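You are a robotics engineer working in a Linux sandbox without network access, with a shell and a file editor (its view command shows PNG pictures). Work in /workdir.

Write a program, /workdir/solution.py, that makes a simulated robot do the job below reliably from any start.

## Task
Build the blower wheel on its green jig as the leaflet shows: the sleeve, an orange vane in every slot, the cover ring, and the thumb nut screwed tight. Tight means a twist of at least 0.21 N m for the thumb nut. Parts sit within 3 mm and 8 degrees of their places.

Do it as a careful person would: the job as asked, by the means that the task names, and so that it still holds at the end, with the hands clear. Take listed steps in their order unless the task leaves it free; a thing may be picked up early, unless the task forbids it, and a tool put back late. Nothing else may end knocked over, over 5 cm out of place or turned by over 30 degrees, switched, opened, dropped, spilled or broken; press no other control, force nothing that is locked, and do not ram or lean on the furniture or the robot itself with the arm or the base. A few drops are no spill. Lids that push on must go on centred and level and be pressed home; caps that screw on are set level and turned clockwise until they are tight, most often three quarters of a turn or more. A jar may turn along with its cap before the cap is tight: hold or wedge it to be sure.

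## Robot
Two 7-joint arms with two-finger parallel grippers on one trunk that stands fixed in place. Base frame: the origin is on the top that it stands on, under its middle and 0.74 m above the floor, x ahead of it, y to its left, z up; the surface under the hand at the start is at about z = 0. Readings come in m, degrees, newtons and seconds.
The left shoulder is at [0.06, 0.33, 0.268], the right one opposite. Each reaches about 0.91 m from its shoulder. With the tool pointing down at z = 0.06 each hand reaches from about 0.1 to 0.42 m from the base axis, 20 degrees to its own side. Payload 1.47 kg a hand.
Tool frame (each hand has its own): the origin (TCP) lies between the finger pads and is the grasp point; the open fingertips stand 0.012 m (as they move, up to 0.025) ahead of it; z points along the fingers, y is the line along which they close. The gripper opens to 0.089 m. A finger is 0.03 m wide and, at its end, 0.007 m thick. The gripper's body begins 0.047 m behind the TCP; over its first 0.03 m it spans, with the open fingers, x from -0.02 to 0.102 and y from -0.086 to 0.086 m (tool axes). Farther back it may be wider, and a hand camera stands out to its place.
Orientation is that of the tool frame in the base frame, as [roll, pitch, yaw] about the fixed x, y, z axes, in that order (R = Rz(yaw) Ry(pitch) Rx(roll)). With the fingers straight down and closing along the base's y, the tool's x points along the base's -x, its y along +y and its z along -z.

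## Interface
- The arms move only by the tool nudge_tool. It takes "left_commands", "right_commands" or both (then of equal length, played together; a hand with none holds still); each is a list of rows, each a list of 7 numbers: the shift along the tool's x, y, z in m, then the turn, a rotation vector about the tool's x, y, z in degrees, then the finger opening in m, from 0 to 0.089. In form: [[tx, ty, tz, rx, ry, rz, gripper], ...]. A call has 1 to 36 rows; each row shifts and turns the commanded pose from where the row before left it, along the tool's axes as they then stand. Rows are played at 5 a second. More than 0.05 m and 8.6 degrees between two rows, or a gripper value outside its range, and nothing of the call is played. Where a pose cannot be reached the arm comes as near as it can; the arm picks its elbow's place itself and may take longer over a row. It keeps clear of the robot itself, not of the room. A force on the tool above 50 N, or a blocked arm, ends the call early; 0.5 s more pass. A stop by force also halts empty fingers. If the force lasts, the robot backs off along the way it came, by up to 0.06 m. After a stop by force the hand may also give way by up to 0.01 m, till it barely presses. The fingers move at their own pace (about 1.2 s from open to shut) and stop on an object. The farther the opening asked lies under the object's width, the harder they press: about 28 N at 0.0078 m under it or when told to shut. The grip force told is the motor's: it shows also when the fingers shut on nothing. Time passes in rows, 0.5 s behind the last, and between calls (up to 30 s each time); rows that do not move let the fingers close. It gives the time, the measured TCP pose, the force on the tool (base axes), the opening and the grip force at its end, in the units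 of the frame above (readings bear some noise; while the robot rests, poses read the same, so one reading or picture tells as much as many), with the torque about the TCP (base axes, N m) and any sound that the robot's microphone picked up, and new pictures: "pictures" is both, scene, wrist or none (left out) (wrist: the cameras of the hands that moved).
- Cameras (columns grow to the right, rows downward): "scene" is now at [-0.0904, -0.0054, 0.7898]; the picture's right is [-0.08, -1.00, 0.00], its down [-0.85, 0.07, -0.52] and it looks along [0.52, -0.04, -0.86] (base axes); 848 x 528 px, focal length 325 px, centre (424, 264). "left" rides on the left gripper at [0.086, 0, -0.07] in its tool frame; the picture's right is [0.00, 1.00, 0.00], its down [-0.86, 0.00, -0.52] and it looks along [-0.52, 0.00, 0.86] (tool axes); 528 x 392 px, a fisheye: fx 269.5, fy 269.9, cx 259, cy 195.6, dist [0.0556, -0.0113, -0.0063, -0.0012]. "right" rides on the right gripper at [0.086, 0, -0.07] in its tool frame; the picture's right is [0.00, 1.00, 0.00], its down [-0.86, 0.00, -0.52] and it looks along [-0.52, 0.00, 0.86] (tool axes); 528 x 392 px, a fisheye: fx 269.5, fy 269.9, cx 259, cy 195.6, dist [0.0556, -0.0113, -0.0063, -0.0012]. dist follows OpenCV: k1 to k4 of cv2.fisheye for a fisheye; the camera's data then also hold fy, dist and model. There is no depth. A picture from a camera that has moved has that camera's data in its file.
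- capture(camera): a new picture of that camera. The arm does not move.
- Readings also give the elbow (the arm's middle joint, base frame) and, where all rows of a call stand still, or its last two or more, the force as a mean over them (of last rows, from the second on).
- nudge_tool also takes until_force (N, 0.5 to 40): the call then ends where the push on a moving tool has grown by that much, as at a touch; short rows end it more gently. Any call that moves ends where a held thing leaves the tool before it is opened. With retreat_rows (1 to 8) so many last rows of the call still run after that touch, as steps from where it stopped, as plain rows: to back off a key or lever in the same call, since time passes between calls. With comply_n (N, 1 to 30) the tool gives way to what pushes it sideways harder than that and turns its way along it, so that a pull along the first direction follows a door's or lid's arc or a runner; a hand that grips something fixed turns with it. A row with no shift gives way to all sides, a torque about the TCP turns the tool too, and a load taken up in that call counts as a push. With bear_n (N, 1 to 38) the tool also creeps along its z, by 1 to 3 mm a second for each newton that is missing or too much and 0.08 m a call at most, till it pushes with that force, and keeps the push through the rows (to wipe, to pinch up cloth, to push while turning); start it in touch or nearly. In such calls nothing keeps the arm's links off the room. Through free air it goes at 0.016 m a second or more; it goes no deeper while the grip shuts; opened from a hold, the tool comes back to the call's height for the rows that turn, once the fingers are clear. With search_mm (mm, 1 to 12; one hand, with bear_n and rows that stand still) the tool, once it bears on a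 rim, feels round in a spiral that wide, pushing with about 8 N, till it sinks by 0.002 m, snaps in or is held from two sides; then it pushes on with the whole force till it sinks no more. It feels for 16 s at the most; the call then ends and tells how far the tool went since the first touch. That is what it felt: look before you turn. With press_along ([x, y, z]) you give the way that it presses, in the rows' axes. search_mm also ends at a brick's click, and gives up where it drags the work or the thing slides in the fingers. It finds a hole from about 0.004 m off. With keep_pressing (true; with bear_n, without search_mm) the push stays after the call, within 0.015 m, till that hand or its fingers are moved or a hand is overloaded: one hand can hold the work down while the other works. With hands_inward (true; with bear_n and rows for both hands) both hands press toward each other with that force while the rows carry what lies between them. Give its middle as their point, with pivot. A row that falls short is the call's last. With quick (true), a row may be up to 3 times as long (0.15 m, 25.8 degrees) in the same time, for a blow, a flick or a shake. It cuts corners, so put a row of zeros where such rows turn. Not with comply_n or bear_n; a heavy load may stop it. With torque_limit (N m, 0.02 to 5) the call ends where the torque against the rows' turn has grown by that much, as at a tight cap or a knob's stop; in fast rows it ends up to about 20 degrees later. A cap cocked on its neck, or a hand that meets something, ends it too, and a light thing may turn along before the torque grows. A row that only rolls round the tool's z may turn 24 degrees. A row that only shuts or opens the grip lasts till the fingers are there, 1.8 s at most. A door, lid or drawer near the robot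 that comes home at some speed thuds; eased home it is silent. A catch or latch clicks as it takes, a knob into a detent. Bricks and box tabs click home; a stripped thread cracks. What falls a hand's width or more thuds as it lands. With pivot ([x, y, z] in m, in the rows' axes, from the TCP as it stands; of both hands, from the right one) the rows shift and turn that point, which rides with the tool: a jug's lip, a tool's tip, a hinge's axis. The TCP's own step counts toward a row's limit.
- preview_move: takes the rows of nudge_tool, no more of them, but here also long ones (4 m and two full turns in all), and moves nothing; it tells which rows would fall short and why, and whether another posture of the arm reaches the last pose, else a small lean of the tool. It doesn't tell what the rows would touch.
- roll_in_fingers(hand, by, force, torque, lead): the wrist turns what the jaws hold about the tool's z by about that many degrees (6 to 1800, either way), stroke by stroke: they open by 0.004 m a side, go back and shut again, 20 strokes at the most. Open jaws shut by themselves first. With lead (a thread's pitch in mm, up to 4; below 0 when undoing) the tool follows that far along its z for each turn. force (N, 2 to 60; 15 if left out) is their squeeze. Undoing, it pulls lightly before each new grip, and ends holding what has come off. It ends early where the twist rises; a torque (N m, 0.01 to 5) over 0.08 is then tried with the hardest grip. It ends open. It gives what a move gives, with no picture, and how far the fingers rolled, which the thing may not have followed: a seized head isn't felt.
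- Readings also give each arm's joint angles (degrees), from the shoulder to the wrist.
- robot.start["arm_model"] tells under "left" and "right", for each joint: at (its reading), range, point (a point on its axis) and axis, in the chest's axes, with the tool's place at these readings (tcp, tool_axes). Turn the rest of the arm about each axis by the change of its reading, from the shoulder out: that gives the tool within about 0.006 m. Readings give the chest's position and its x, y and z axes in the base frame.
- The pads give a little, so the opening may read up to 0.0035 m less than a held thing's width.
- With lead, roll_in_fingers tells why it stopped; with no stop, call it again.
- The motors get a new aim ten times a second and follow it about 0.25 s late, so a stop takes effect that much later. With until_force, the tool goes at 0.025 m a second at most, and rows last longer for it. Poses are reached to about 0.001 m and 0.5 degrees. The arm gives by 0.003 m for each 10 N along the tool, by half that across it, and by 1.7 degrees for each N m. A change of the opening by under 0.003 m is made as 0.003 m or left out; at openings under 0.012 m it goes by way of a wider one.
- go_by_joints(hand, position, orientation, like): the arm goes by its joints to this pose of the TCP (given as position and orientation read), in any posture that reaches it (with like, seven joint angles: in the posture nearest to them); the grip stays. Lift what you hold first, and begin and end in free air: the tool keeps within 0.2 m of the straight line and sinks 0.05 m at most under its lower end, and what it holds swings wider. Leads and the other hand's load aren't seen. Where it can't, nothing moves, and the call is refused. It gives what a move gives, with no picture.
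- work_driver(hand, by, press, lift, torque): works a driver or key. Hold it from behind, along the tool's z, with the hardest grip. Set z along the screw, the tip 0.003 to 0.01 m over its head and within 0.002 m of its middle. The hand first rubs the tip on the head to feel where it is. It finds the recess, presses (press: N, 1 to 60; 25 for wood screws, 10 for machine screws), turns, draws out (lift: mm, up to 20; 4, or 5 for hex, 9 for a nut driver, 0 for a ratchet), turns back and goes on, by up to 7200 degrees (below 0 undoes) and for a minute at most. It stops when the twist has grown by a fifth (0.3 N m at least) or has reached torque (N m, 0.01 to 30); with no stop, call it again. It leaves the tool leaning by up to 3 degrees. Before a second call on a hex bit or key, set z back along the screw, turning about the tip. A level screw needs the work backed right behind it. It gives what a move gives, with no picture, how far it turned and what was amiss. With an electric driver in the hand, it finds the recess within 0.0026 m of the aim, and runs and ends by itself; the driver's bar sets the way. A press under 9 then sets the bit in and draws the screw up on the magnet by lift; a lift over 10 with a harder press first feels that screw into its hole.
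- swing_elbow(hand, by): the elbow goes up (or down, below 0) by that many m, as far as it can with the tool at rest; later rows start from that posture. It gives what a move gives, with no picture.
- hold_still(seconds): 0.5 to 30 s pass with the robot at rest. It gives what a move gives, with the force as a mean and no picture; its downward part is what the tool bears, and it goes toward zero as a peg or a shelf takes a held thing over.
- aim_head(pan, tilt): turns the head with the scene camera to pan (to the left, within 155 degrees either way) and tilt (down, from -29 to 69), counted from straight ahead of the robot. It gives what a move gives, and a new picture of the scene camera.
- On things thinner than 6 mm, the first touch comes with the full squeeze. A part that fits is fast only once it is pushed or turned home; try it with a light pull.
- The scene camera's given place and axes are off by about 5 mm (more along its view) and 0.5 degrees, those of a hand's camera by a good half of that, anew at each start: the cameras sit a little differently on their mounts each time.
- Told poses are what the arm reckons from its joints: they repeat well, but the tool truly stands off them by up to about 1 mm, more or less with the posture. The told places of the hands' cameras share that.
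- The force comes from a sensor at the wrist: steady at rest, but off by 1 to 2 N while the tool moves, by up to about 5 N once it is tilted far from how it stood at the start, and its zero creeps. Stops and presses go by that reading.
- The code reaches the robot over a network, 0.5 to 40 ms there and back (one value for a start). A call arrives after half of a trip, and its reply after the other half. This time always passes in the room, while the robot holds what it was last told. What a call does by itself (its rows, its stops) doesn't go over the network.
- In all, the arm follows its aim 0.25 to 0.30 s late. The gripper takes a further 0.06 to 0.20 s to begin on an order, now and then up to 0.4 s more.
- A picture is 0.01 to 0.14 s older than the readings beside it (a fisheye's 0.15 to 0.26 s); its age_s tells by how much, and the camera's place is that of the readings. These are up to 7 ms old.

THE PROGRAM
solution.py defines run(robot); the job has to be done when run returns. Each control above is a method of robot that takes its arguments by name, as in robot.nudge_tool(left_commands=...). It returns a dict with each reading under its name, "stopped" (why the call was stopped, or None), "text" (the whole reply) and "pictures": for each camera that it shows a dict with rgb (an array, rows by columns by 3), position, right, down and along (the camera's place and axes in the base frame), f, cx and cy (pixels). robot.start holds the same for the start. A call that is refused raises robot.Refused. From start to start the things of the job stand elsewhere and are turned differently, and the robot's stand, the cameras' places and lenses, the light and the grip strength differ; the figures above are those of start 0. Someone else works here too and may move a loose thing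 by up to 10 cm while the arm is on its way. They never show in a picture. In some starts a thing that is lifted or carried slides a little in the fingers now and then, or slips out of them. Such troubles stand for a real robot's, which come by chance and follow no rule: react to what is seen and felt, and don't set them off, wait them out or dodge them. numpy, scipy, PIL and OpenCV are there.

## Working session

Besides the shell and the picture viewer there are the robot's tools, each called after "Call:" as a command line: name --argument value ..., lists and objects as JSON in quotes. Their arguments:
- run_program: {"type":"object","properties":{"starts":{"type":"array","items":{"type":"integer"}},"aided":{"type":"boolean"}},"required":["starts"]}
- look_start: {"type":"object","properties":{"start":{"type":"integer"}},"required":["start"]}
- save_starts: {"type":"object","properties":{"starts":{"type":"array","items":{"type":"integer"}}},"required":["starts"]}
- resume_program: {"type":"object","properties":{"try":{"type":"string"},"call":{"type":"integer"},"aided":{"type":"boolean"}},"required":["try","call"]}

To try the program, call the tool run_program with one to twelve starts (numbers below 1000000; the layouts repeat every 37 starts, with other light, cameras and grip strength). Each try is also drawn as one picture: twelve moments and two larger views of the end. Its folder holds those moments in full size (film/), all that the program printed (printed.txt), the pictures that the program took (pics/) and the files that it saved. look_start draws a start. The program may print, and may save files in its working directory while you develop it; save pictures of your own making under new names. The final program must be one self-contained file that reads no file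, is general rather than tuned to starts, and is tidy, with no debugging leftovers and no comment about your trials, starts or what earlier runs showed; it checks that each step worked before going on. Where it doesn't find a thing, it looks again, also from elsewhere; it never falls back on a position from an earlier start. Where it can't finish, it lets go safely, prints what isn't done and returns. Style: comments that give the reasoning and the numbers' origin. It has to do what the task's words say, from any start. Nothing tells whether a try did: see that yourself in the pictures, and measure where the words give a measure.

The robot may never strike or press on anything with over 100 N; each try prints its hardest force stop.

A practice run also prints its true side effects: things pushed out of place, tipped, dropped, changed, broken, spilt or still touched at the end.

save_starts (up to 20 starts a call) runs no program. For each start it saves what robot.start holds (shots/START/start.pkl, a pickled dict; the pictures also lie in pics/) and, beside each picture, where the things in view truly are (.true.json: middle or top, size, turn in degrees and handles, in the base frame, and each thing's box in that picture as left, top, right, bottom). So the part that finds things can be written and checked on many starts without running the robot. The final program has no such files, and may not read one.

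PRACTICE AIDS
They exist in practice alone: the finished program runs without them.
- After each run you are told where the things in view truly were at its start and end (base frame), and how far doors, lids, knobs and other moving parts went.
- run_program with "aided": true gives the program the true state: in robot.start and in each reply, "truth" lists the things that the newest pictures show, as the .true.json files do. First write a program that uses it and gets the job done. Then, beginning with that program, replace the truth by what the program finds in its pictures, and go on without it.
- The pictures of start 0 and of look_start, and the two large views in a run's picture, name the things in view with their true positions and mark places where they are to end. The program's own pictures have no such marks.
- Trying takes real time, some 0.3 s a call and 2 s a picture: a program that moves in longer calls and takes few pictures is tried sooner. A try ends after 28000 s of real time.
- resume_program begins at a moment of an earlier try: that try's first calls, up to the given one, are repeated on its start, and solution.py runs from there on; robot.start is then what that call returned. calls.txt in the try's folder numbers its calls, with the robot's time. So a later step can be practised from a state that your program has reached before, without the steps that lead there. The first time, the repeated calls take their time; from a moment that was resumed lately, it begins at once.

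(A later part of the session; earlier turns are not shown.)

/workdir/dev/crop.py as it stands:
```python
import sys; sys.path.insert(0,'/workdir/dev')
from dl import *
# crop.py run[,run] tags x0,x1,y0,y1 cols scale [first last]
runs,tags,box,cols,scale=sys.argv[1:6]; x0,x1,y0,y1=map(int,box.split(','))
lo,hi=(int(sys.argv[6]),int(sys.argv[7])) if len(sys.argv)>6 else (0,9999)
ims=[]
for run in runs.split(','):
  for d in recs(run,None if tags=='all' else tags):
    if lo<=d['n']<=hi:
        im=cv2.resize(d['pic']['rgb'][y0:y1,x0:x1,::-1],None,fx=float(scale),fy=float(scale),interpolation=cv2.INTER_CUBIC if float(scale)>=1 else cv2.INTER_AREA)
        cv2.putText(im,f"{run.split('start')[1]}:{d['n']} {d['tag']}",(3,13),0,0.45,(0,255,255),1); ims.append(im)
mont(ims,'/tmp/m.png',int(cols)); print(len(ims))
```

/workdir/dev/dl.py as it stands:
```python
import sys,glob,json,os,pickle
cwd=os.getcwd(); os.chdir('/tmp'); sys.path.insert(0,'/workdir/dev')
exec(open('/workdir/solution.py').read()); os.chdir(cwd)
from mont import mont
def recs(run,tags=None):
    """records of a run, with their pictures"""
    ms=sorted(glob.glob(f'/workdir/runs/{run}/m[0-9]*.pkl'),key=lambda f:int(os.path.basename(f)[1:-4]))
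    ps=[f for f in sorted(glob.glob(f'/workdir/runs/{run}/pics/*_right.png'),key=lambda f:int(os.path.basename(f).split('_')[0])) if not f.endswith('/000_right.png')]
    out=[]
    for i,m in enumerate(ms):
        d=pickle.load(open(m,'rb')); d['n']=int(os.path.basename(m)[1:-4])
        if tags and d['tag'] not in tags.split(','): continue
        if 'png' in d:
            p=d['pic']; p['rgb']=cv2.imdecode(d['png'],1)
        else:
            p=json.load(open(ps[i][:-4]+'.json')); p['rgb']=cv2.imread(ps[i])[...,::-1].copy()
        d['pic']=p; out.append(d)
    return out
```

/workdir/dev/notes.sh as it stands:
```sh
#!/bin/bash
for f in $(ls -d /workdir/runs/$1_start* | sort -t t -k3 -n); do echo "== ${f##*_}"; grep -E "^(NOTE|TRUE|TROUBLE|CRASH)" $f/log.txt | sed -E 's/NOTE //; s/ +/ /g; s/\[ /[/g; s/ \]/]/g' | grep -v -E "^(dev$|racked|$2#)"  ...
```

Call:
run_program --starts '[26,29,30,31,32]' --aided true

```text
start 26: the program ran to its end; ended at 1655 s after 552 calls; force stops 0; side effects: none; picture: runs/033_start26/film.png
truly, at the start (base frame, m): orange vane middle [0.234, -0.263, 0.027], turned 0.0 degrees; orange vane middle [0.234, -0.301, 0.027], turned 0.0 degrees; orange vane middle [0.234, -0.339, 0.027], turned 0.0 degrees; orange vane middle [0.234, -0.377, 0.027], turned 0.0 degrees; orange vane middle [0.29, -0.263, 0.027], turned 0.0 degrees; orange vane middle [0.29, -0.301, 0.027], turned 0.0 degrees; orange vane middle [0.29, -0.339, 0.027], turned 0.0 degrees; orange vane middle [0.29, -0.377, 0.027], turned 0.0 degrees; orange vane middle [0.346, -0.263, 0.027], turned 0.0 degrees; orange vane middle [0.346, -0.301, 0.027], turned 0.0 degrees; orange vane middle [0.346, -0.339, 0.027], turned 0.0 degrees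; orange vane middle [0.346, -0.377, 0.027], turned 0.0 degrees; spacer sleeve middle [0.417, -0.31, 0.021], turned -24.0 degrees; cover ring middle [0.268, 0.072, 0.009], turned 74.0 degrees; thumb nut middle [0.409, 0.092, 0.007], turned -60.0 degrees; leaflet middle [0.569, -0.125, 0.133], turned -90.0 degrees
truly, at the end (base frame, m): orange vane middle [0.273, -0.183, 0.046], turned -57.0 degrees; orange vane middle [0.277, -0.067, 0.046], turned 123.0 degrees; orange vane middle [0.306, -0.076, 0.046], turned 93.0 degrees; orange vane middle [0.226, -0.094, 0.046], turned 3.0 degrees; orange vane middle [0.326, -0.098, 0.046], turned 63.0 degrees; orange vane middle [0.324, -0.156, 0.046], turned 3.0 degrees; orange vane middle [0.302, -0.176, 0.046], turned -27.0 degrees; orange vane middle [0.333, -0.127, 0.046], turned 33.0 degrees; orange vane middle [0.244, -0.174, 0.046], turned 93.0 degrees; orange vane middle [0.217, -0.123, 0.046], turned 33.0 degrees; orange vane middle [0.248, -0.074, 0.046], turned -27.0 degrees; orange vane middle [0.224, -0.152, 0.046], turned 63.0 degrees; spacer sleeve middle [0.275, -0.125, 0.046], turned 19.0 degrees; cover ring middle [0.275, -0.125, 0.075], turned 33.0 degrees; thumb nut middle [0.275, -0.125, 0.091], turned 87.0 degrees; wheel disc middle [0.275, -0.125, 0.053], turned -92.0 degrees
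Trouble: dev.
Trouble: the left hand cannot get round the fallen thing.
Trouble: the left hand cannot get round the fallen thing.
Trouble: dev.
Trouble: the cover ring cannot be found or reached.
Trouble: the cover ring does not go down the spindle.
Trouble: dev.
The wheel is built and the thumb nut is tight.

start 29: the program ran to its end; ended at 715 s after 372 calls; force stops 0; side effects: none; picture: runs/033_start29/film.png
truly, at the start (base frame, m): orange vane middle [0.234, -0.263, 0.027], turned 0.0 degrees; orange vane middle [0.234, -0.301, 0.027], turned 0.0 degrees; orange vane middle [0.234, -0.339, 0.027], turned 0.0 degrees; orange vane middle [0.234, -0.377, 0.027], turned 0.0 degrees; orange vane middle [0.29, -0.263, 0.027], turned 0.0 degrees; orange vane middle [0.29, -0.301, 0.027], turned 0.0 degrees; orange vane middle [0.29, -0.339, 0.027], turned 0.0 degrees; orange vane middle [0.29, -0.377, 0.027], turned 0.0 degrees; orange vane middle [0.346, -0.263, 0.027], turned 0.0 degrees; orange vane middle [0.346, -0.301, 0.027], turned 0.0 degrees; orange vane middle [0.346, -0.339, 0.027], turned 0.0 degrees; orange vane middle [0.346, -0.377, 0.027], turned 0.0 degrees; spacer sleeve middle [0.129, 0.103, 0.021], turned -41.0 degrees; cover ring middle [0.303, 0.129, 0.009], turned 176.0 degrees; thumb nut middle [0.466, -0.385, 0.007], turned 120.0 degrees; leaflet middle [0.543, -0.119, 0.133], turned -80.0 degrees
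truly, at the end (base frame, m): orange vane middle [0.304, -0.176, 0.046], turned -26.0 degrees; orange vane middle [0.247, -0.073, 0.046], turned -26.0 degrees; orange vane middle [0.276, -0.067, 0.046], turned 124.0 degrees; orange vane middle [0.274, -0.183, 0.046], turned -56.0 degrees; orange vane middle [0.305, -0.075, 0.046], turned 94.0 degrees; orange vane middle [0.333, -0.126, 0.046], turned 34.0 degrees; orange vane middle [0.325, -0.155, 0.046], turned 4.0 degrees; orange vane middle [0.326, -0.097, 0.046], turned 64.0 degrees; orange vane middle [0.245, -0.174, 0.046], turned 94.0 degrees; orange vane middle [0.217, -0.124, 0.046], turned 35.0 degrees; orange vane middle [0.225, -0.095, 0.046], turned 4.0 degrees; orange vane middle [0.224, -0.153, 0.046], turned 64.0 degrees; spacer sleeve middle [0.275, -0.125, 0.046], turned 20.0 degrees; cover ring middle [0.276, -0.125, 0.076], turned 144.0 degrees; thumb nut middle [0.466, -0.385, 0.007], turned 120.0 degrees; wheel disc middle [0.275, -0.125, 0.053], turned -91.0 degrees
Trouble: dev.
Trouble: a move was cut short (the arm fell short).
Trouble: dev.
Trouble: the cover ring cannot be found or reached.
Trouble: the cover ring cannot be found or reached.
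Trouble: the cover ring cannot be found or reached.
Trouble: the cover ring cannot be found or reached.
Trouble: the cover ring cannot be found or reached.
Trouble: the cover ring cannot be found or reached.
Trouble: the cover ring cannot be found or reached.
Given up because the cover ring cannot be found or reached. Not done: setting the cover ring, screwing the thumb nut tight.

start 30: the program ran to its end; ended at 1084 s after 437 calls; force stops 0; side effects: none; picture: runs/033_start30/film.png
truly, at the start (base frame, m): orange vane middle [0.234, -0.313, 0.027], turned 0.0 degrees; orange vane middle [0.234, -0.351, 0.027], turned 0.0 degrees; orange vane middle [0.234, -0.389, 0.027], turned 0.0 degrees; orange vane middle [0.234, -0.427, 0.027], turned 0.0 degrees; orange vane middle [0.29, -0.313, 0.027], turned 0.0 degrees; orange vane middle [0.29, -0.351, 0.027], turned 0.0 degrees; orange vane middle [0.29, -0.389, 0.027], turned 0.0 degrees; orange vane middle [0.29, -0.427, 0.027], turned 0.0 degrees; orange vane middle [0.346, -0.313, 0.027], turned 0.0 degrees; orange vane middle [0.346, -0.351, 0.027], turned 0.0 degrees; orange vane middle [0.346, -0.389, 0.027], turned 0.0 degrees; orange vane middle [0.346, -0.427, 0.027], turned 0.0 degrees; spacer sleeve middle [0.411, -0.019, 0.021], turned 20.0 degrees; cover ring middle [0.304, 0.066, 0.009], turned -92.0 degrees; thumb nut middle [0.123, -0.183, 0.007], turned 29.0 degrees; leaflet middle [0.574, -0.189, 0.133], turned -88.0 degrees
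truly, at the end (base frame, m): orange vane middle [0.277, -0.117, 0.046], turned 123.0 degrees; orange vane middle [0.248, -0.124, 0.046], turned -27.0 degrees; orange vane middle [0.273, -0.233, 0.046], turned -57.0 degrees; orange vane middle [0.302, -0.226, 0.046], turned -27.0 degrees; orange vane middle [0.324, -0.206, 0.046], turned 3.0 degrees; orange vane middle [0.333, -0.177, 0.046], turned 33.0 degrees; orange vane middle [0.326, -0.148, 0.046], turned 63.0 degrees; orange vane middle [0.306, -0.126, 0.046], turned 93.0 degrees; orange vane middle [0.226, -0.144, 0.046], turned 3.0 degrees; orange vane middle [0.217, -0.173, 0.046], turned 33.0 degrees; orange vane middle [0.224, -0.202, 0.046], turned 63.0 degrees; orange vane middle [0.244, -0.225, 0.046], turned 93.0 degrees; spacer sleeve middle [0.275, -0.175, 0.046], turned 11.0 degrees; cover ring middle [0.275, -0.175, 0.075], turned -93.0 degrees; thumb nut middle [0.275, -0.175, 0.091], turned 99.0 degrees; wheel disc middle [0.275, -0.175, 0.053], turned -92.0 degrees
Trouble: dev.
Trouble: it slipped out of the fingers.
Trouble: dev.
Trouble: dev.
Trouble: the thumb nut cannot be found or reached.
The wheel is built and the thumb nut is tight.

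start 31: the program ran to its end; ended at 1109 s after 507 calls; force stops 0; side effects: none; picture: runs/033_start31/film.png
truly, at the start (base frame, m): orange vane middle [0.234, -0.363, 0.027], turned 0.0 degrees; orange vane middle [0.234, -0.401, 0.027], turned 0.0 degrees; orange vane middle [0.234, -0.439, 0.027], turned 0.0 degrees; orange vane middle [0.234, -0.477, 0.027], turned 0.0 degrees; orange vane middle [0.29, -0.363, 0.027], turned 0.0 degrees; orange vane middle [0.29, -0.401, 0.027], turned 0.0 degrees; orange vane middle [0.29, -0.439, 0.027], turned 0.0 degrees; orange vane middle [0.29, -0.477, 0.027], turned 0.0 degrees; orange vane middle [0.346, -0.363, 0.027], turned 0.0 degrees; orange vane middle [0.346, -0.401, 0.027], turned 0.0 degrees; orange vane middle [0.346, -0.439, 0.027], turned 0.0 degrees; orange vane middle [0.346, -0.477, 0.027], turned 0.0 degrees; spacer sleeve middle [0.387, -0.402, 0.021], turned 109.0 degrees; cover ring middle [0.336, -0.002, 0.009], turned 168.0 degrees; thumb nut middle [0.409, -0.327, 0.007], turned 110.0 degrees; leaflet middle [0.57, -0.187, 0.133], turned -88.0 degrees
truly, at the end (base frame, m): orange vane middle [0.298, -0.055, 0.001], turned 121.0 degrees; orange vane middle [0.275, -0.283, 0.046], turned -55.0 degrees; orange vane middle [0.304, -0.275, 0.046], turned -25.0 degrees; orange vane middle [0.324, -0.195, 0.046], turned 65.0 degrees; orange vane middle [0.325, -0.254, 0.046], turned 5.0 degrees; orange vane middle [0.334, -0.227, 0.046], turned 35.0 degrees; orange vane middle [0.306, -0.175, 0.046], turned 95.0 degrees; orange vane middle [0.225, -0.196, 0.046], turned 5.0 degrees; orange vane middle [0.245, -0.176, 0.046], turned -25.0 degrees; orange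 vane middle [0.217, -0.225, 0.046], turned 35.0 degrees; orange vane middle [0.225, -0.254, 0.046], turned 65.0 degrees; orange vane middle [0.246, -0.276, 0.046], turned 95.0 degrees; spacer sleeve middle [0.275, -0.225, 0.046], turned 3.0 degrees; cover ring middle [0.287, -0.166, 0.057], turned 102.0 degrees; thumb nut middle [0.412, -0.326, 0.007], turned 108.0 degrees; wheel disc middle [0.275, -0.225, 0.053], turned -90.0 degrees
Trouble: dev.
Trouble: the sleeve cannot be found or reached.
Trouble: the left hand cannot get round the fallen thing.
Trouble: it slipped out of the fingers.
Trouble: the left hand cannot get round the fallen thing.
Trouble: the left hand cannot get round the fallen thing.
Trouble: dev.
Trouble: it slipped out of the fingers.
Trouble: the cover ring cannot be found or reached.
Trouble: the cover ring cannot be found or reached.
Trouble: the cover ring cannot be found or reached.
Trouble: the cover ring cannot be found or reached.
Trouble: the cover ring cannot be found or reached.
Trouble: the cover ring cannot be found or reached.
Given up because the cover ring cannot be found or reached. Not done: setting the cover ring, screwing the thumb nut tight.

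start 32: the program ran to its end; ended at 1320 s after 536 calls; force stops 0; side effects: none; picture: runs/033_start32/film.png
truly, at the start (base frame, m): orange vane middle [0.234, -0.313, 0.027], turned 0.0 degrees; orange vane middle [0.234, -0.351, 0.027], turned 0.0 degrees; orange vane middle [0.234, -0.389, 0.027], turned 0.0 degrees; orange vane middle [0.234, -0.427, 0.027], turned 0.0 degrees; orange vane middle [0.29, -0.313, 0.027], turned 0.0 degrees; orange vane middle [0.29, -0.351, 0.027], turned 0.0 degrees; orange vane middle [0.29, -0.389, 0.027], turned 0.0 degrees; orange vane middle [0.29, -0.427, 0.027], turned 0.0 degrees; orange vane middle [0.346, -0.313, 0.027], turned 0.0 degrees; orange vane middle [0.346, -0.351, 0.027], turned 0.0 degrees; orange vane middle [0.346, -0.389, 0.027], turned 0.0 degrees; orange vane middle [0.346, -0.427, 0.027], turned 0.0 degrees; spacer sleeve middle [0.403, -0.354, 0.021], turned -162.0 degrees; cover ring middle [0.304, 0.011, 0.009], turned 108.0 degrees; thumb nut middle [0.249, -0.487, 0.007], turned 121.0 degrees; leaflet middle [0.54, -0.159, 0.133], turned -89.0 degrees
truly, at the end (base frame, m): orange vane middle [0.275, -0.117, 0.046], turned 125.0 degrees; orange vane middle [0.246, -0.124, 0.046], turned -25.0 degrees; orange vane middle [0.275, -0.233, 0.046], turned -55.0 degrees; orange vane middle [0.305, -0.224, 0.046], turned -25.0 degrees; orange vane middle [0.326, -0.204, 0.046], turned 5.0 degrees; orange vane middle [0.333, -0.175, 0.046], turned 35.0 degrees; orange vane middle [0.391, -0.002, 0.001], turned -32.0 degrees; orange vane middle [0.289, -0.201, 0.026], turned -94.0 degrees; orange vane middle [0.225, -0.145, 0.046], turned 5.0 degrees; orange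 vane middle [0.217, -0.175, 0.046], turned 35.0 degrees; orange vane middle [0.225, -0.205, 0.046], turned 65.0 degrees; orange vane middle [0.246, -0.226, 0.046], turned 95.0 degrees; spacer sleeve middle [0.275, -0.175, 0.046], turned -124.0 degrees; cover ring middle [0.275, -0.175, 0.075], turned 140.0 degrees; thumb nut middle [0.275, -0.175, 0.091], turned -174.0 degrees; wheel disc middle [0.275, -0.175, 0.053], turned -90.0 degrees
Trouble: dev.
Trouble: the vane is not in the fingers.
Trouble: a move was cut short (stopped in row 19 (right hand): the arm was blocked (arm near the robot's body); the commanded pose is now the measured one).
Trouble: a move was cut short (stopped in row 20 (right hand): the arm was blocked (arm near the robot's body); the commanded pose is now the measured one).
Trouble: dev.
Trouble: dev.
The wheel is built and the thumb nut is tight.
```

```bash
cd /workdir; dev/notes.sh 033 "top|rolled None" 150 100
```

```text
== start26
dev drop 5 [382.4 -232.8 164.5]
TROUBLE dev
spots [[382.0, -251.0], [282.0, 36.0], [281.0, 72.0], [256.0, 76.0], [-5.0, 67.0], [64.0, 271.0]]
upright [(0.18, 0.07), (0.4, 0.13), (0.22, 0.02)]
TRUE [([383.0, -247.0, 8.0], 33.0, 90)]
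sleeve [383.34 -246.78 9.33] 125 [0.5 0.5 0.5 0.5] 1.5
pinch ready ax 0 lean -15 roll 0 op 26.0 short -0.13 rise -0.33
pinch failed 0.0
upright [(0.0, 0.0), (0.43, 0.03), (0.0, 0.0)]
TRUE [([390.0, -242.0, 8.0], 34.0, 90)]
sleeve [390.47 -242.21 8.67] 126 [0.5 0.5 0.5 0.5] 1.5
pinch ready ax 0 lean -24 roll 0 op 30.0 short -1.61 rise 0.0
TROUBLE the left hand cannot get round the fallen thing
spots [[388.0, -248.0], [282.0, 63.0], [358.0, -599.0], [391.0, -602.0], [322.0, -602.0]]
upright [(0.0, 0.0), (0.37, 0.05), (0.23, 0.02)]
TRUE [([390.0, -243.0, 8.0], 35.0, 90)]
sleeve [390. -243.37 8.98] 127 [0.5 0.5 0.5 0.5] 1.5
pinch ready ax 0 lean -24 roll 0 op 30.0 short -2.02 rise 0.0
TROUBLE the left hand cannot get round the fallen thing
spots [[388.0, -248.0], [282.0, 49.0], [391.0, -599.0], [358.0, -602.0], [322.0, -599.0]]
upright [(0.23, 0.03), (0.0, 0.0), (0.2, 0.02)]
TRUE [([391.0, -244.0, 8.0], 36.0, 90)]
sleeve [391.29 -243.86 8.11] 128 [0.5 0.5 0.5 0.5] 1.5
pinch ready ax 0 lean -24 roll 0 op 30.0 short -1.55 rise 0.0
vise 0.0164 [-1.1 -0.6 -1.2]
regrip 0.0164 [0.3 0.4 0.1]
dev drop 5 [284.3 -63.8 164.2]
TROUBLE dev
spots [[275.0, 17.0], [275.0, 40.0]]
upright [(0.93, 0.37), (0.68, 0.2), (0.97, 0.62)]
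upright [(0.93, 0.4), (1.0, 0.87), (0.93, 0.38)]
TRUE [([283.0, 19.0, 24.0], 61.0, 13)]
upright [(1.0, 0.62), (0.0, 0.0), (0.0, 0.0)]
TRUE [([283.0, 19.0, 24.0], 61.0, 13)]
TROUBLE the cover ring cannot be found or reached
spots [[275.0, 23.0]]
upright [(1.0, 0.33), (0.58, 0.2), (1.0, 0.62)]
upright [(0.83, 0.68), (1.0, 0.68), (0.73, 0.47)]
TRUE [([283.0, 19.0, 24.0], 61.0, 13)]
TROUBLE the cover ring does not go down the spindle
spots [[273.0, 21.0]]
upright [(0.9, 0.33), (0.65, 0.28), (0.98, 0.72)]
upright [(0.88, 0.57), (1.0, 0.77), (0.7, 0.72)]
TRUE [([282.0, 19.0, 25.0], 57.0, 12)]
dev drop 1 [407.9 92.4 165.2]
TROUBLE dev
spots [[432.0, 180.0]]
upright [(0.6, 0.37), (0.67, 0.35), (0.68, 0.35)]
upright [(0.68, 0.28), (0.67, 0.37), (0.33, 0.63)]
TRUE []
nut [432.55 180.91 7.]
pinch ready ax 0 lean 0 roll 0 op 41.0 short -0.33 rise 0.0
vise 0.014 [-1. -0.7 -0.9]
regrip 0.0288 [0.1 1.3 0.9]
rolled None 1100.0 0.0444
rolled None 1100.0 0.0432
rolled None 920.0 0.0428
rolled None 920.0 0.0428
rolled None 920.0 0.0428
rolled the twist at the wrist rose to the torque asked for 840.0 0.0432
DONE
== start29
dev drop 4 [211. 23.8 164.9]
TROUBLE dev
spots [[172.0, 97.0], [292.0, 136.0], [314.0, 125.0], [337.0, -137.0], [58.0, 271.0]]
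upright [(0.0, 0.0), (0.0, 0.0), (0.0, 0.0)]
TRUE [([176.0, 92.0, 8.0], 111.0, 90)]
sleeve [176.48 92.58 8.17] 20 [0.4 0.45 0.5 0.47] 1.29
pinch ready ax 0 lean -15 roll 0 op 30.0 short 0.2 rise 0.0
vise 0.0167 [0.4 0.7 -0.4]
regrip 0.0165 [-2.1 -0.1 0.7]
TROUBLE a move was cut short (the arm fell short)
spots [[165.0, 7.0], [319.0, 68.0], [325.0, -602.0], [358.0, -599.0], [391.0, -602.0], [424.0, -602.0]]
upright [(1.0, 1.0), (1.0, 1.0), (1.0, 1.0)]
upright [(1.0, 0.98), (1.0, 0.98), (1.0, 1.0)]
TRUE [([166.0, 7.0, 21.0], 50.0, 0)]
spots [[308.0, 77.0]]
upright [(1.0, 0.98), (1.0, 0.97), (1.0, 0.92)]
upright [(1.0, 0.98), (1.0, 0.95), (1.0, 0.92)]
TRUE [([308.0, 77.0, 9.0], 176.0, 0)]
dev drop 10 [274.2 -124.3 146.3]
TROUBLE dev
spots []
TROUBLE the cover ring cannot be found or reached
spots []
TROUBLE the cover ring cannot be found or reached
spots []
TROUBLE the cover ring cannot be found or reached
spots []
TROUBLE the cover ring cannot be found or reached
spots []
TROUBLE the cover ring cannot be found or reached
spots []
TROUBLE the cover ring cannot be found or reached
spots []
TROUBLE the cover ring cannot be found or reached
== start30
dev drop 4 [346.2 -101.4 164.4]
TROUBLE dev
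spots [[406.0, -35.0], [315.0, 49.0], [256.0, 238.0], [304.0, 271.0], [58.0, 271.0]]
upright [(0.0, 0.0), (0.0, 0.0), (0.4, 0.0)]
TRUE [([408.0, -33.0, 8.0], -158.0, 90)]
sleeve [408.9 -32.96 9.6] 112 [0.5 0.5 0.49 0.49] 1.48
pinch ready ax 0 lean -15 roll 0 op 30.0 short -0.83 rise -0.6
vise 0.0165 [2.3 1. -0.3]
regrip 0.0167 [0.4 -0.3 0.4]
TROUBLE it slipped out of the fingers
dev drop 2 [306.8 39.3 165.6]
TROUBLE dev
spots [[302.0, 66.0]]
upright [(0.98, 0.98), (0.98, 0.98), (1.0, 0.95)]
upright [(1.0, 0.98), (0.98, 0.98), (1.0, 0.95)]
TRUE [([303.0, 66.0, 9.0], -97.0, 0)]
dev drop 0 [120.5 -179.2 165.2]
TROUBLE dev
spots []
TROUBLE the thumb nut cannot be found or reached
spots [[100.0, -216.0]]
upright [(0.35, 0.58), (0.23, 0.78), (0.68, 0.18)]
upright [(0.22, 0.97), (0.17, 0.83), (0.87, 0.15)]
TRUE [([99.0, -216.0, 7.0], -94.0, 180)]
nut [99.02 -216.11 6.24]
pinch ax 0 lean 15 roll 0 op 41.0 short 0.69 rise 0.0
upright [(0.75, 0.3), (0.43, 0.52), (0.23, 0.75)]
upright [(0.72, 0.3), (0.22, 0.93), (0.15, 0.98)]
TRUE [([333.0, -15.0, 7.0], -16.0, 180)]
nut [332.84 -15.35 5.97]
pinch ready ax 0 lean 0 roll 0 op 41.0 short 0.09 rise 0.0
vise 0.014 [1. 0.5 2.2]
regrip 0.0281 [0.5 0.4 0.6]
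rolled None 1100.0 0.0424
rolled the twist at the wrist rose to the torque asked for 1077.0 0.0435
DONE
== start31
dev drop 0 [386.8 -401.2 165.4]
TROUBLE dev
spots [[409.0, -413.0], [344.0, -13.0], [328.0, 7.0], [256.0, 187.0], [58.0, 271.0]]
upright [(0.0, 0.0), (0.0, 0.0), (0.0, 0.0)]
TRUE [([411.0, -410.0, 8.0], 70.0, 90)]
sleeve [411.07 -409.2 9.01] 161 [0.47 0.5 0.5 0.5] 1.5
pinch ready ax 0 lean -15 roll 0 op 30.0 short -0.93 rise -0.01
pinch failed 0.0
upright [(0.0, 0.0), (0.0, 0.0), (0.0, 0.0)]
TRUE [([414.0, -476.0, 8.0], 67.0, 90)]
sleeve [355.83 -449.87 2.63] 94 [-0.03 0.21 0.09 0.27] 0.5
TROUBLE the sleeve cannot be found or reached
spots [[412.0, -476.0], [345.0, -22.0], [328.0, 7.0], [256.0, 187.0], [61.0, 271.0]]
upright [(0.0, 0.0), (0.0, 0.0), (0.0, 0.0)]
TRUE [([414.0, -476.0, 8.0], 67.0, 90)]
sleeve [414.81 -475.43 7.92] 158 [0.48 0.46 0.5 0.5] 1.5
pinch ready ax 0 lean -24 roll 0 op 30.0 short 0.44 rise 0.0
TROUBLE the left hand cannot get round the fallen thing
spots [[412.0, -479.0], [345.0, -18.0], [331.0, -8.0], [256.0, 187.0], [256.0, 262.0]]
upright [(0.0, 0.0), (0.0, 0.0), (0.0, 0.0)]
TRUE [([413.0, -477.0, 8.0], 68.0, 90)]
sleeve [413.82 -476.74 8.17] 158 [0.47 0.49 0.5 0.49] 1.5
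pinch ready ax 0 lean -24 roll 0 op 30.0 short -0.01 rise 0.0
TROUBLE it slipped out of the fingers
spots [[430.0, -302.0], [345.0, -30.0], [328.0, 7.0], [250.0, 190.0], [58.0, 271.0]]
upright [(0.0, 0.0), (0.28, 0.15), (0.3, 0.13)]
TRUE [([428.0, -302.0, 8.0], -172.0, 90)]
sleeve [428.92 -301.31 8.33] 99 [0.49 0.5 0.5 0.5] 1.5
pinch ready ax 0 lean -24 roll 0 op 30.0 short -0.17 rise 0.0
TROUBLE the left hand cannot get round the fallen thing
spots [[427.0, -308.0], [345.0, -23.0], [328.0, 7.0], [256.0, 184.0], [61.0, 271.0]]
upright [(0.23, 0.02), (0.4, 0.0), (0.38, 0.0)]
TRUE [([428.0, -304.0, 8.0], -171.0, 90)]
sleeve [429.06 -303.9 9.49] 101 [0.48 0.5 0.5 0.5] 1.5
pinch ready ax 0 lean -24 roll 0 op 30.0 short -0.14 rise -0.49
pinch failed 0.0
upright [(0.0, 0.0), (0.37, 0.18), (0.32, 0.03)]
TRUE [([430.0, -304.0, 8.0], -168.0, 90)]
sleeve [431.14 -303.57 8.99] 104 [0.48 0.5 0.5 0.5] 1.5
pinch ready ax 0 lean -15 roll 0 op 30.0 short -0.02 rise 0.0
pinch failed 0.0
upright [(0.0, 0.0), (0.32, 0.22), (0.28, 0.0)]
TRUE [([432.0, -303.0, 8.0], -166.0, 90)]
sleeve [433.24 -303.18 8.13] 106 [0.49 0.5 0.5 0.5] 1.5
pinch ready ax 0 lean -24 roll 0 op 30.0 short 0.03 rise 0.0
TROUBLE the left hand cannot get round the fallen thing
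spots [[433.0, -308.0], [346.0, -18.0], [331.0, -8.0], [250.0, 190.0], [250.0, 262.0]]
upright [(0.0, 0.0), (0.4, 0.0), (0.27, 0.13)]
TRUE [([433.0, -305.0, 8.0], -164.0, 90)]
sleeve [433.59 -304.78 8.67] 108 [0.5 0.5 0.5 0.5] 1.5
pinch ready ax 0 lean -24 roll 0 op 30.0 short -1.91 rise 0.0
vise 0.0164 [1.5 -0.1 0.7]
regrip 0.0168 [1.2 0.2 -0.3]
dev drop 1 [336.1 -1.7 164.8]
TROUBLE dev
spots [[335.0, -4.0]]
upright [(1.0, 0.93), (1.0, 0.88), (0.93, 0.87)]
upright [(1.0, 0.9), (1.0, 0.88), (0.95, 0.87)]
TRUE [([334.0, -4.0, 9.0], 165.0, 0)]
TROUBLE it slipped out of the fingers
spots []
TROUBLE the cover ring cannot be found or reached
spots []
TROUBLE the cover ring cannot be found or reached
spots []
TROUBLE the cover ring cannot be found or reached
spots []
TROUBLE the cover ring cannot be found or reached
spots []
TROUBLE the cover ring cannot be found or reached
spots []
TROUBLE the cover ring cannot be found or reached
== start32
dev drop 2 [399.1 -339.4 165.1]
TROUBLE dev
spots [[433.0, -392.0], [316.0, -19.0], [295.0, 7.0], [316.0, 18.0], [259.0, 238.0], [58.0, 271.0]]
upright [(0.0, 0.0), (0.0, 0.0), (0.0, 0.0)]
TRUE [([433.0, -384.0, 8.0], -168.0, 90)]
sleeve [433.94 -385.06 8.44] 104 [0.5 0.5 0.5 0.5] 1.5
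pinch ax 2 lean -24 roll 0 op 54.0 short 0.44 rise 0.0
upright [(0.42, 0.08), (0.0, 0.0), (0.0, 0.0)]
TRUE [([145.0, -66.0, 8.0], -62.0, 90)]
sleeve [146.23 -66.22 8.23] 28 [0.48 0.48 0.5 0.48] 1.5
pinch ready ax 0 lean -15 roll 0 op 30.0 short 0.04 rise 0.0
vise 0.0164 [0.7 2.3 0.6]
regrip 0.0168 [0.3 0.7 0.]
TROUBLE the vane is not in the fingers
spots [[169.0, -326.0], [244.0, -488.0]]
TRUE [([166.0, -328.0, 13.0], -115.0, 90)]
fit [166.89 -327.9 14.37] len [0.42 0.91 0.01] n [0.91 -0.42 0.03] 0.95 0.88 [13, 123, 132]
TROUBLE a move was cut short (stopped in row 19 (right hand): the arm was blocked (arm near the robot's body); the commanded pose is now the measured 
spots [[169.0, -326.0], [253.0, -485.0]]
TRUE [([166.0, -328.0, 13.0], -115.0, 90)]
fit [166.65 -327.74 13.94] len [0.42 0.91 0.02] n [0.91 -0.42 0.03] 0.87 0.92 [104, 127, 136]
TROUBLE a move was cut short (stopped in row 20 (right hand): the arm was blocked (arm near the robot's body); the commanded pose is now the measured 
spots [[169.0, -326.0], [247.0, -488.0]]
TRUE [([166.0, -328.0, 13.0], -115.0, 90)]
fit [167.3 -327.83 14.7] len [0.4 0.92 -0.02] n [0.92 -0.4 0.03] 0.93 0.88 [21, 126, 140]
pinch ax 2 lean 15 roll 0 op 54.0 short -3.02 rise -1.59
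TRUE [([147.0, -70.0, 1.0], 117.0, 90)]
fit [147.79 -70.21 1.11] len [0.89 0.45 -0.] n [-0. 0.02 1.] 1.0 0.96 [178, 192, 180]
pinch ready ax 0 lean -15 roll 0 op 38.0 short 0.33 rise 0.0
vise 0.0021 [1.1 2.2 1.]
dev drop 6 [304. -79.5 165.3]
TROUBLE dev
spots [[311.0, -33.0]]
upright [(1.0, 0.52), (0.95, 0.18), (0.97, 0.63)]
upright [(0.97, 0.73), (0.98, 0.83), (0.67, 0.57)]
TRUE [([315.0, -34.0, 21.0], 91.0, 10)]
dev drop 4 [284.1 -441. 165.]
TROUBLE dev
spots [[206.0, -358.0]]
upright [(0.55, 0.17), (0.1, 0.42), (0.5, 0.22)]
TRUE [([206.0, -359.0, 11.0], 84.0, 31)]
nut [205.01 -359.13 12.37]
pinch ax 0 lean 15 roll 0 op 41.0 short -1.93 rise -2.0
upright [(0.8, 0.95), (0.78, 0.95), (0.87, 0.97)]
upright [(0.87, 0.88), (0.9, 0.97), (0.92, 0.97)]
TRUE [([302.0, -4.0, 7.0], -141.0, 0)]
rolled None 1100.0 0.043
rolled the twist at the wrist rose to the torque asked for 1062.0 0.043
DONE
```

```bash
cd /workdir; grep -E "NOTE (top|rolled)|shift thumb|   left" runs/033_start26/log.txt | tail -18 | cut -c1-120; echo; grep -B4 -m2 "left hand cannot" runs/033_start26/log.txt | cut -c1-230; echo; grep -B3 -h "it slipped" runs/033_start3[01]/log.txt | cut -c1-200; grep -B6 "vane is not in" runs/033_start32/log.txt | cut -c1-200
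```

```text
   left 30.51
   left 30.15
   left 11.15
   shift thumb nut [-0.11  0.36  0.  ] [1.0, 0.6666666666666666] 0.0288 slid -0.09
   left 7.7
NOTE top 104.6
NOTE rolled None 1100.0 0.0444
NOTE top 100.7
NOTE rolled None 1100.0 0.0432
NOTE top 96.8
NOTE rolled None 920.0 0.0428
NOTE top 96.9
NOTE rolled None 920.0 0.0428
NOTE top 97.1
NOTE rolled None 920.0 0.0428
NOTE top 97.0
NOTE rolled the twist at the wrist rose to the torque asked for 840.0 0.0432
NOTE top 97.0

  61 t=158 p=[318.2 -74.5 228.4] y=158 l=0 e=[-0.5  1.  -0. ] F=[ 0.   0.1 -0.3] T=[-0.01  0.    0.  ] op=0.0164 q7=-111.1 
  62 t=160 p=[305.  -58.5 234.7] y=180 l=-24 e=[ 0.   1.5 -0.3] F=[ 0.   0.3 -0.2] T=[-0.04  0.01  0.01] op=0.0164 q7=-144.1 
  63 t=165 p=[336.9   6.  213.8] y=0 l=0 e=[ 0.4 -0.4 -0.7] F=[-1.6 -0.7 -0.6] T=[-0.08 -0.02  0.21] op=0.0316 q7=-66.2 
  64 t=168 p=[336.4 -19.7 213.5] y=0 l=0 e=[-0.1 23.9 -1. ] F=[-1.2 -0.1 -1. ] T=[-0.1  -0.01  0.18] op=0.0316 q7=-66.5 stopped in row 9 (left hand): the force on the tool changed by as much as was asked (hand on the other arm); t
TROUBLE the left hand cannot get round the fallen thing
--
  92 t=252 p=[318.8 -75.7 228.7] y=158 l=0 e=[ 0.1 -0.1  0.3] F=[ 0.2  0.3 -0.1] T=[-0.04  0.03  0.  ] op=0.0168 q7=-111.5 
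  93 t=255 p=[304.8 -60.2 235.9] y=180 l=-24 e=[-0.2 -0.2  0.9] F=[ 0.4  0.4 -0.3] T=[-0.05  0.06  0.03] op=0.0168 q7=-144.6 
  94 t=260 p=[336.5   4.9 214.5] y=0 l=0 e=[ 0.2  0.  -1. ] F=[-1.7 -0.8 -0.8] T=[-0.09 -0.01  0.21] op=0.0316 q7=-66.3 
  95 t=262 p=[335.9 -21.6 214.2] y=0 l=0 e=[-0.4 23.5 -1.3] F=[-1.8 -0.8 -0.8] T=[-0.09 -0.01  0.26] op=0.0316 q7=-66.6 stopped in row 9 (left hand): the force on the tool changed by as much as was asked (hand on the other arm); t
TROUBLE the left hand cannot get round the fallen thing

  130 t=277 p=[ 289.6 -351.4   58.1] y=-0 l=0 e=[ 0.1  0.2 -0.3] F=[ 0.7  0.7 -0.1] T=[ 0.04  0.08 -0.01] op=0.0019 q7=25.1 
  131 t=278 p=[ 289.9 -351.3   70.4] y=-0 l=0 e=[ 0.1  0.3 -0.1] F=[ 0.5 -0.2 -0.4] T=[0.02 0.08 0.  ] op=0.0019 q7=24.6 
  132 t=280 p=[ 289.7 -350.9  158.2] y=35 l=0 e=[ -43.4 -175.5   52.7] F=[ 0.7 -0.1 -0.5] T=[0.01 0.09 0.  ] op=0.0 q7=23.8 stopped in row 3 (right hand): the held thing left the tool; the commanded p
TROUBLE it slipped out of the fingers
--
  103 t=270 p=[ 424.2 -481.1   29.4] y=-22 l=-24 e=[0.  0.  0.3] F=[ 0.   0.6 -0.3] T=[-0.04 -0.05 -0.01] op=0.0168 q7=-4.1 
  104 t=271 p=[ 424.6 -480.9   43.5] y=-22 l=-24 e=[ 0.4  0.2 -0.6] F=[ 0.1 -0.1 -1.1] T=[ 0.   -0.06  0.  ] op=0.0168 q7=-3.3 
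  105 t=276 p=[ 433.7 -256.7  199.4] y=180 l=-12 e=[ 128.7 -196.7  -35.6] F=[ 0.  -0.2 -0.1] T=[0.03 0.   0.  ] op=0.0 q7=-61.3 stopped in row 21 (right hand): the held thing left the tool; the comman
TROUBLE it slipped out of the fingers
--
  453 t=1036 p=[334.4  -4.1  30.3] y=45 l=0 e=[-0.  -0.   0.2] F=[-0.6  0.6  0.2] T=[-0.03 -0.08  0.01] op=0.0212 q7=-17.6 
  454 t=1037 p=[334.4  -3.1  39.7] y=45 l=0 e=[ 0.   0.8 -0.1] F=[-0.7  0.2 -0.4] T=[-0.02 -0.09  0.02] op=0.0212 q7=-15.8 
  455 t=1040 p=[ 276.1 -225.2  156.3] y=30 l=0 e=[ 0.8 -0.4 10.8] F=[-0.6  0.3  0.3] T=[-0.02 -0.11  0.01] op=0.0 q7=29.0 stopped in row 14 (right hand): the held thing left the tool; the commanded po
TROUBLE it slipped out of the fingers
  249 t=538 p=[ 346.  -390.8   84.2] y=-0 l=0 e=[ 0.1 -0.8  0.7] F=[-0.1  1.  -0.3] T=[-0.14 -0.03 -0.01] op=0.0241 q7=8.3 
  250 t=540 p=[ 346.  -390.    58.3] y=-0 l=0 e=[ 0.1 -0.  -0.2] F=[-0.1  0.9 -0.4] T=[-0.14 -0.01  0.  ] op=0.0241 q7=6.9 
  251 t=542 p=[ 345.9 -389.9   58.2] y=-0 l=0 e=[-0.   0.1 -0.2] F=[ 0.1  0.9 -0.4] T=[-0.14  0.02 -0.01] op=0.0021 q7=7.3 
  252 t=543 p=[ 346.  -390.4   70.5] y=-0 l=0 e=[ 0.1 -0.4 -0. ] F=[ 0.   0.7 -0.6] T=[-0.11 -0.01  0.  ] op=0.0021 q7=7.5 
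  253 t=548 p=[ 224.7 -204.7  105.5] y=65 l=0 e=[-0.8 -0.5 -0. ] F=[ 0.   0.7 -0.3] T=[-0.11  0.01  0.  ] op=0.0021 q7=-13.0 
  254 look vover
TROUBLE the vane is not in the fingers
```

```bash
cd /workdir; grep -A12 "shift cover" runs/032_start26/log.txt | cut -c1-170; grep -A9 "shift cover" runs/017_start19/log.txt | cut -c1-170
```

```text
   shift cover ring [-0.31 -0.03  0.  ] [1.0, 0.5333333333333333] 0.0212 slid -0.29
  229 t=414 p=[ 276.  -125.6  110.1] y=16 l=0 e=[ 0.8 -0.2 -0.4] F=[ 0.   0.6 -0.6] T=[-0.1   0.01  0.  ] op=0.0212 q7=44.5 
  230 t=415 p=[ 275.9 -125.   109.3] y=16 l=0 e=[ 0.8  0.3 16.5] F=[ 0.1  0.5 -0.4] T=[-0.07  0.01  0.  ] op=0.0212 q7=44.5 stopped in row 2 (right hand): the force on th
   left 11.5
  231 t=432 p=[ 274.3 -125.5   97.5] y=16 l=0 e=[ -1.6  -0.5 -11.8] F=[1.3 1.1 0.1] T=[-0.08  0.04  0.  ] op=0.0204 q7=46.0 stopped in row 2 (right hand): it sank and bea
   searched [-0.82 -0.06  0.3 ]
  232 t=433 p=[ 274.3 -125.5   97.4] y=14 l=-1 e=[ 0.   0.  -0.1] F=[0.1 0.6 0. ] T=[-0.07  0.03 -0.01] op=0.0328 q7=46.0 
  234 t=434 p=[ 274.3 -126.1  165.2] y=14 l=-1 e=[ 0.  -0.6  0.2] F=[0.4 0.1 0.3] T=[0.   0.06 0.  ] op=0.0328 q7=45.9 
  235 t=438 p=[408.3  90.7  88.3] y=60 l=0 e=[-0.4 -0.2  0.3] F=[0.1 0.4 0.1] T=[-0.06  0.01  0.01] op=0.0488 q7=-23.4 
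  236 look hover
   sight thumb nut [408.71  90.87  14.  ] [0.08 0.39 0.  ] 1.0 0.95
  237 t=438 p=[408.8  91.7  78.4] y=60 l=0 e=[0.  0.4 0.4] F=[0.  0.5 0.1] T=[-0.06  0.    0.  ] op=0.0488 q7=-23.8 
  238 t=442 p=[408.9  90.9  27.2] y=60 l=0 e=[ 0.1 -0.4 -0.8] F=[ 0.1  0.6 -0.1] T=[-0.08  0.03  0.  ] op=0.0488 q7=-26.9 
   shift cover ring [-0.93  1.19  0.  ] [1.0, 0.38333333333333336] 0.0205
  227 t=458 p=[225.1 -74.6  97.9] y=102 l=0 e=[0.  0.2 2. ] F=[ 0.2 -0.1  0.7] T=[-0.05  0.08  0.  ] op=0.0205 q7=-28.1 stopped in row 36 (right hand): the force on the t
   left -0.0
  228 t=459 p=[225.  -74.6  97.9] y=102 l=-0 e=[-0.1  0.   0. ] F=[0.2 0.  0.2] T=[0.01 0.03 0.01] op=0.0328 q7=-28.1 
  230 t=461 p=[224.6 -74.3 159.8] y=102 l=-0 e=[-0.5  0.3 -0.2] F=[0.8 0.1 0.3] T=[0.  0.1 0. ] op=0.0328 q7=-27.5 
  231 t=467 p=[ 355.9 -142.5   88. ] y=-60 l=0 e=[-0.3 -0.8  0. ] F=[0.3 0.3 0.5] T=[-0.04  0.04  0.01] op=0.049 q7=96.9 
  232 look hover
   sight thumb nut [ 356.17 -141.75   14.  ] [-0.2  -0.37  0.  ] 1.0 0.97
  233 t=468 p=[ 356.3 -141.9   77.7] y=-60 l=0 e=[ 0.3  0.2 -0.3] F=[ 0.4 -0.1  0.1] T=[0.03 0.05 0.  ] op=0.049 q7=96.1 
  234 t=471 p=[ 355.5 -141.8   28.1] y=-60 l=0 e=[-0.5  0.3  0.1] F=[ 0.4 -0.2  0.2] T=[0.03 0.05 0.01] op=0.049 q7=90.5 
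```

```bash
cd /workdir; python3 dev/crop.py 033_start32 vover 130,400,100,392 3 1.5 236 254; python3 - <<'E'
import pickle
d=pickle.load(open('/workdir/runs/033_start32/m254.pkl','rb'))
print([(t['centre'],t['yaw'],t['tilt']) for t in d['truth'] if 'vane' in t['name'] and abs(t['centre'][2]-0.046)>0.002 and abs(t['centre'][2]-0.027)>0.001], d['place'])
E
```

```text
2
[([0.215, -0.224, 0.073], -115.0, 112)] [ 0.2247 -0.2047  0.1055]
```

View /tmp/m.png

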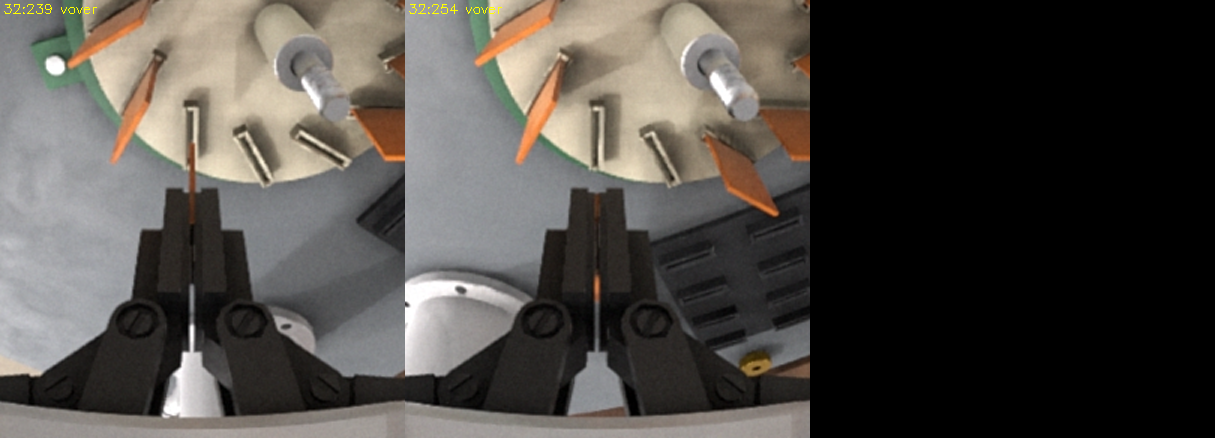

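```bash
cd /workdir; grep -n "roll_in" runs/033_start26/calls.txt | cut -c1-150; grep -B2 -A3 "NOTE top 96.8" runs/033_start26/log.txt | cut -c1-140; cat > solution.py <<'E'
import numpy as np
def run(robot):
    def show(t,r): print(t, r['right_position'], r['right_orientation'][2], 'Tz', r['right_ft_torque'][2], 'F', r['right_wrist_force'], r['right_opening'], r['right_grip_force'], (r['stopped'] or '')[:90])
    show('start', robot.start)
    for k in range(3):
        show('grip', robot.nudge_tool(right_commands=[[0,0,0,0,0,0,0.0]]*2))
        for i in range(3):
            show('turn', robot.nudge_tool(right_commands=[[0,0,0,0,0,2,0.0]]*8+[[0]*7]*2))
        show('open', robot.nudge_tool(right_commands=[[0,0,0,0,0,0,0.04]]*2))
        robot.nudge_tool(right_commands=[[0,0,0,0,0,-8,0.04]]*6)
    r=robot.roll_in_fingers(hand='right',by=300,force=25,torque=0.32,lead=1.25); print(r['text'][:500])
E
```

```text
506:506 1222.0 s roll_in_fingers
514:514 1306.7 s roll_in_fingers
522:522 1390.1 s roll_in_fingers
530:530 1472.0 s roll_in_fingers
538:538 1553.2 s roll_in_fingers
546:546 1643.8 s roll_in_fingers
  517 t=1320 p=[ 275.4 -125.3  121.8] y=44 l=0 e=[0.8 0.2 3.8] F=[-0.3  1.1  1.6] T=[-0.21  0.    0.  ] op=0.0 q7=-6.3 stopped in row 26 (ri
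  518 t=1321 p=[ 274.4 -126.2  144.7] y=44 l=0 e=[-0.2 -0.7 -0.3] F=[0.  1.7 0.5] T=[-0.28  0.    0.  ] op=0.0 q7=-6.5 
NOTE top 96.8
  519 t=1322 p=[ 274.6 -126.3  145.5] y=44 l=0 e=[ 0.1 -0.6  0.6] F=[0.1 1.6 0.6] T=[-0.26  0.    0.  ] op=0.0452 q7=-6.5 
  520 t=1326 p=[ 275.1 -125.5  112.5] y=44 l=0 e=[ 0.5  0.  -0.3] F=[0.1 1.5 0.7] T=[-0.24  0.   -0.01] op=0.0452 q7=-6.3 
  521 t=1328 p=[ 274.9 -125.3  112.6] y=44 l=0 e=[ 0.1  0.2 -0.1] F=[-1.1  2.6  1. ] T=[-0.23  0.01  0.  ] op=0.0284 q7=-6.3 
```

Call:
resume_program --try "033_start26" --call 521

```text
start 26: the program ran to its end; ended at 1387 s after 19 calls; force stops 0; side effects: none; picture: runs/034_start26/film.png
truly, at the start (base frame, m): orange vane middle [0.234, -0.263, 0.027], turned 0.0 degrees; orange vane middle [0.234, -0.301, 0.027], turned 0.0 degrees; orange vane middle [0.234, -0.339, 0.027], turned 0.0 degrees; orange vane middle [0.234, -0.377, 0.027], turned 0.0 degrees; orange vane middle [0.29, -0.263, 0.027], turned 0.0 degrees; orange vane middle [0.29, -0.301, 0.027], turned 0.0 degrees; orange vane middle [0.29, -0.339, 0.027], turned 0.0 degrees; orange vane middle [0.29, -0.377, 0.027], turned 0.0 degrees; orange vane middle [0.346, -0.263, 0.027], turned 0.0 degrees; orange vane middle [0.346, -0.301, 0.027], turned 0.0 degrees; orange vane middle [0.346, -0.339, 0.027], turned 0.0 degrees; orange vane middle [0.346, -0.377, 0.027], turned 0.0 degrees; spacer sleeve middle [0.417, -0.31, 0.021], turned -24.0 degrees; cover ring middle [0.268, 0.072, 0.009], turned 74.0 degrees; thumb nut middle [0.409, 0.092, 0.007], turned -60.0 degrees; leaflet middle [0.569, -0.125, 0.133], turned -90.0 degrees
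truly, at the end (base frame, m): orange vane middle [0.272, -0.183, 0.046], turned -58.0 degrees; orange vane middle [0.278, -0.067, 0.046], turned 122.0 degrees; orange vane middle [0.307, -0.076, 0.046], turned 92.0 degrees; orange vane middle [0.227, -0.094, 0.046], turned 2.0 degrees; orange vane middle [0.327, -0.099, 0.046], turned 62.0 degrees; orange vane middle [0.323, -0.157, 0.046], turned 2.0 degrees; orange vane middle [0.301, -0.177, 0.046], turned -28.0 degrees; orange vane middle [0.333, -0.128, 0.046], turned 32.0 degrees; orange vane middle [0.244, -0.174, 0.046], turned 92.0 degrees; orange vane middle [0.217, -0.122, 0.046], turned 32.0 degrees; orange vane middle [0.249, -0.074, 0.046], turned -28.0 degrees; orange vane middle [0.223, -0.151, 0.046], turned 62.0 degrees; spacer sleeve middle [0.275, -0.125, 0.046], turned 18.0 degrees; cover ring middle [0.275, -0.125, 0.075], turned 32.0 degrees; thumb nut middle [0.275, -0.125, 0.091], turned 89.0 degrees; wheel disc middle [0.275, -0.125, 0.053], turned -93.0 degrees
start [0.2752, -0.1252, 0.1127] 43.7 Tz 0.0 F [-1.1, 2.6, 1.0] 0.0284 20.3 
grip [0.2753, -0.1252, 0.1127] 43.7 Tz 0.03 F [-1.0, 2.6, 0.8] 0.0284 19.4 
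turn [0.2752, -0.1252, 0.1126] 27.6 Tz 0.13 F [-0.1, 1.4, 0.7] 0.0288 20.4 
turn [0.2751, -0.1252, 0.1125] 12.2 Tz 0.23 F [-0.1, 1.1, 0.9] 0.0284 19.6 
turn [0.2751, -0.1252, 0.1123] -4.3 Tz 0.12 F [-0.1, 1.3, 0.7] 0.0288 19.8 
open [0.2751, -0.1252, 0.1123] -4.3 Tz 0.0 F [-0.1, 1.3, 0.7] 0.04 0.1 
grip [0.2752, -0.1252, 0.1125] 43.6 Tz 0.02 F [0.3, 1.2, 0.7] 0.028 19.5 
turn [0.2753, -0.1252, 0.1123] 27.8 Tz 0.1 F [0.0, 1.4, 0.6] 0.0288 20.0 
turn [0.275, -0.1253, 0.1122] 11.9 Tz 0.2 F [-0.3, 1.6, 0.7] 0.0284 19.3 
turn [0.2747, -0.1252, 0.113] -4.0 Tz 0.12 F [0.2, 1.7, 0.6] 0.0288 19.6 
open [0.2744, -0.1256, 0.1128] -4.5 Tz 0.01 F [0.2, 1.5, 0.7] 0.04 0.1 
grip [0.2749, -0.1257, 0.113] 43.6 Tz 0.01 F [0.0, 1.3, 0.9] 0.028 19.6 
turn [0.275, -0.1254, 0.1128] 27.7 Tz 0.14 F [0.1, 1.5, 0.7] 0.0288 20.3 
turn [0.2747, -0.1255, 0.1127] 12.0 Tz 0.25 F [-0.2, 1.4, 0.7] 0.0284 19.7 
turn [0.2748, -0.1254, 0.1125] -4.0 Tz 0.13 F [-0.1, 1.3, 0.8] 0.0288 20.3 
open [0.2748, -0.1254, 0.1125] -4.5 Tz 0.0 F [0.1, 1.5, 0.7] 0.04 0.2 
time_s: 1387.4
left_position: [0.2515, 0.4497, 0.3406]
left_orientation: [179.8, 0.0, -0.2]
left_wrist_force: [0.4, 0.1, 0.2]
left_mean force: [0.37, 0.06, 0.12]
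left_ft_torque: [-0.02, 0.07, -0.02]
left_opening: 0.0284
left_grip_force: 0.1
left_joint angles: [-3.9, -52.6, -15.8, 137.1, -12.3, 94.4, -14.9]
left_elbow: [-0.143, 0.33, 0.4859]
right_position: [0.2747, -0.1249, 0.111]
right_orientation: [-179.9, 0.0, -76.4]
right_wrist_force: [0.2, 1.6, 0.7]
right_mean force: [0.2, 1.73, 0.72]
right
```

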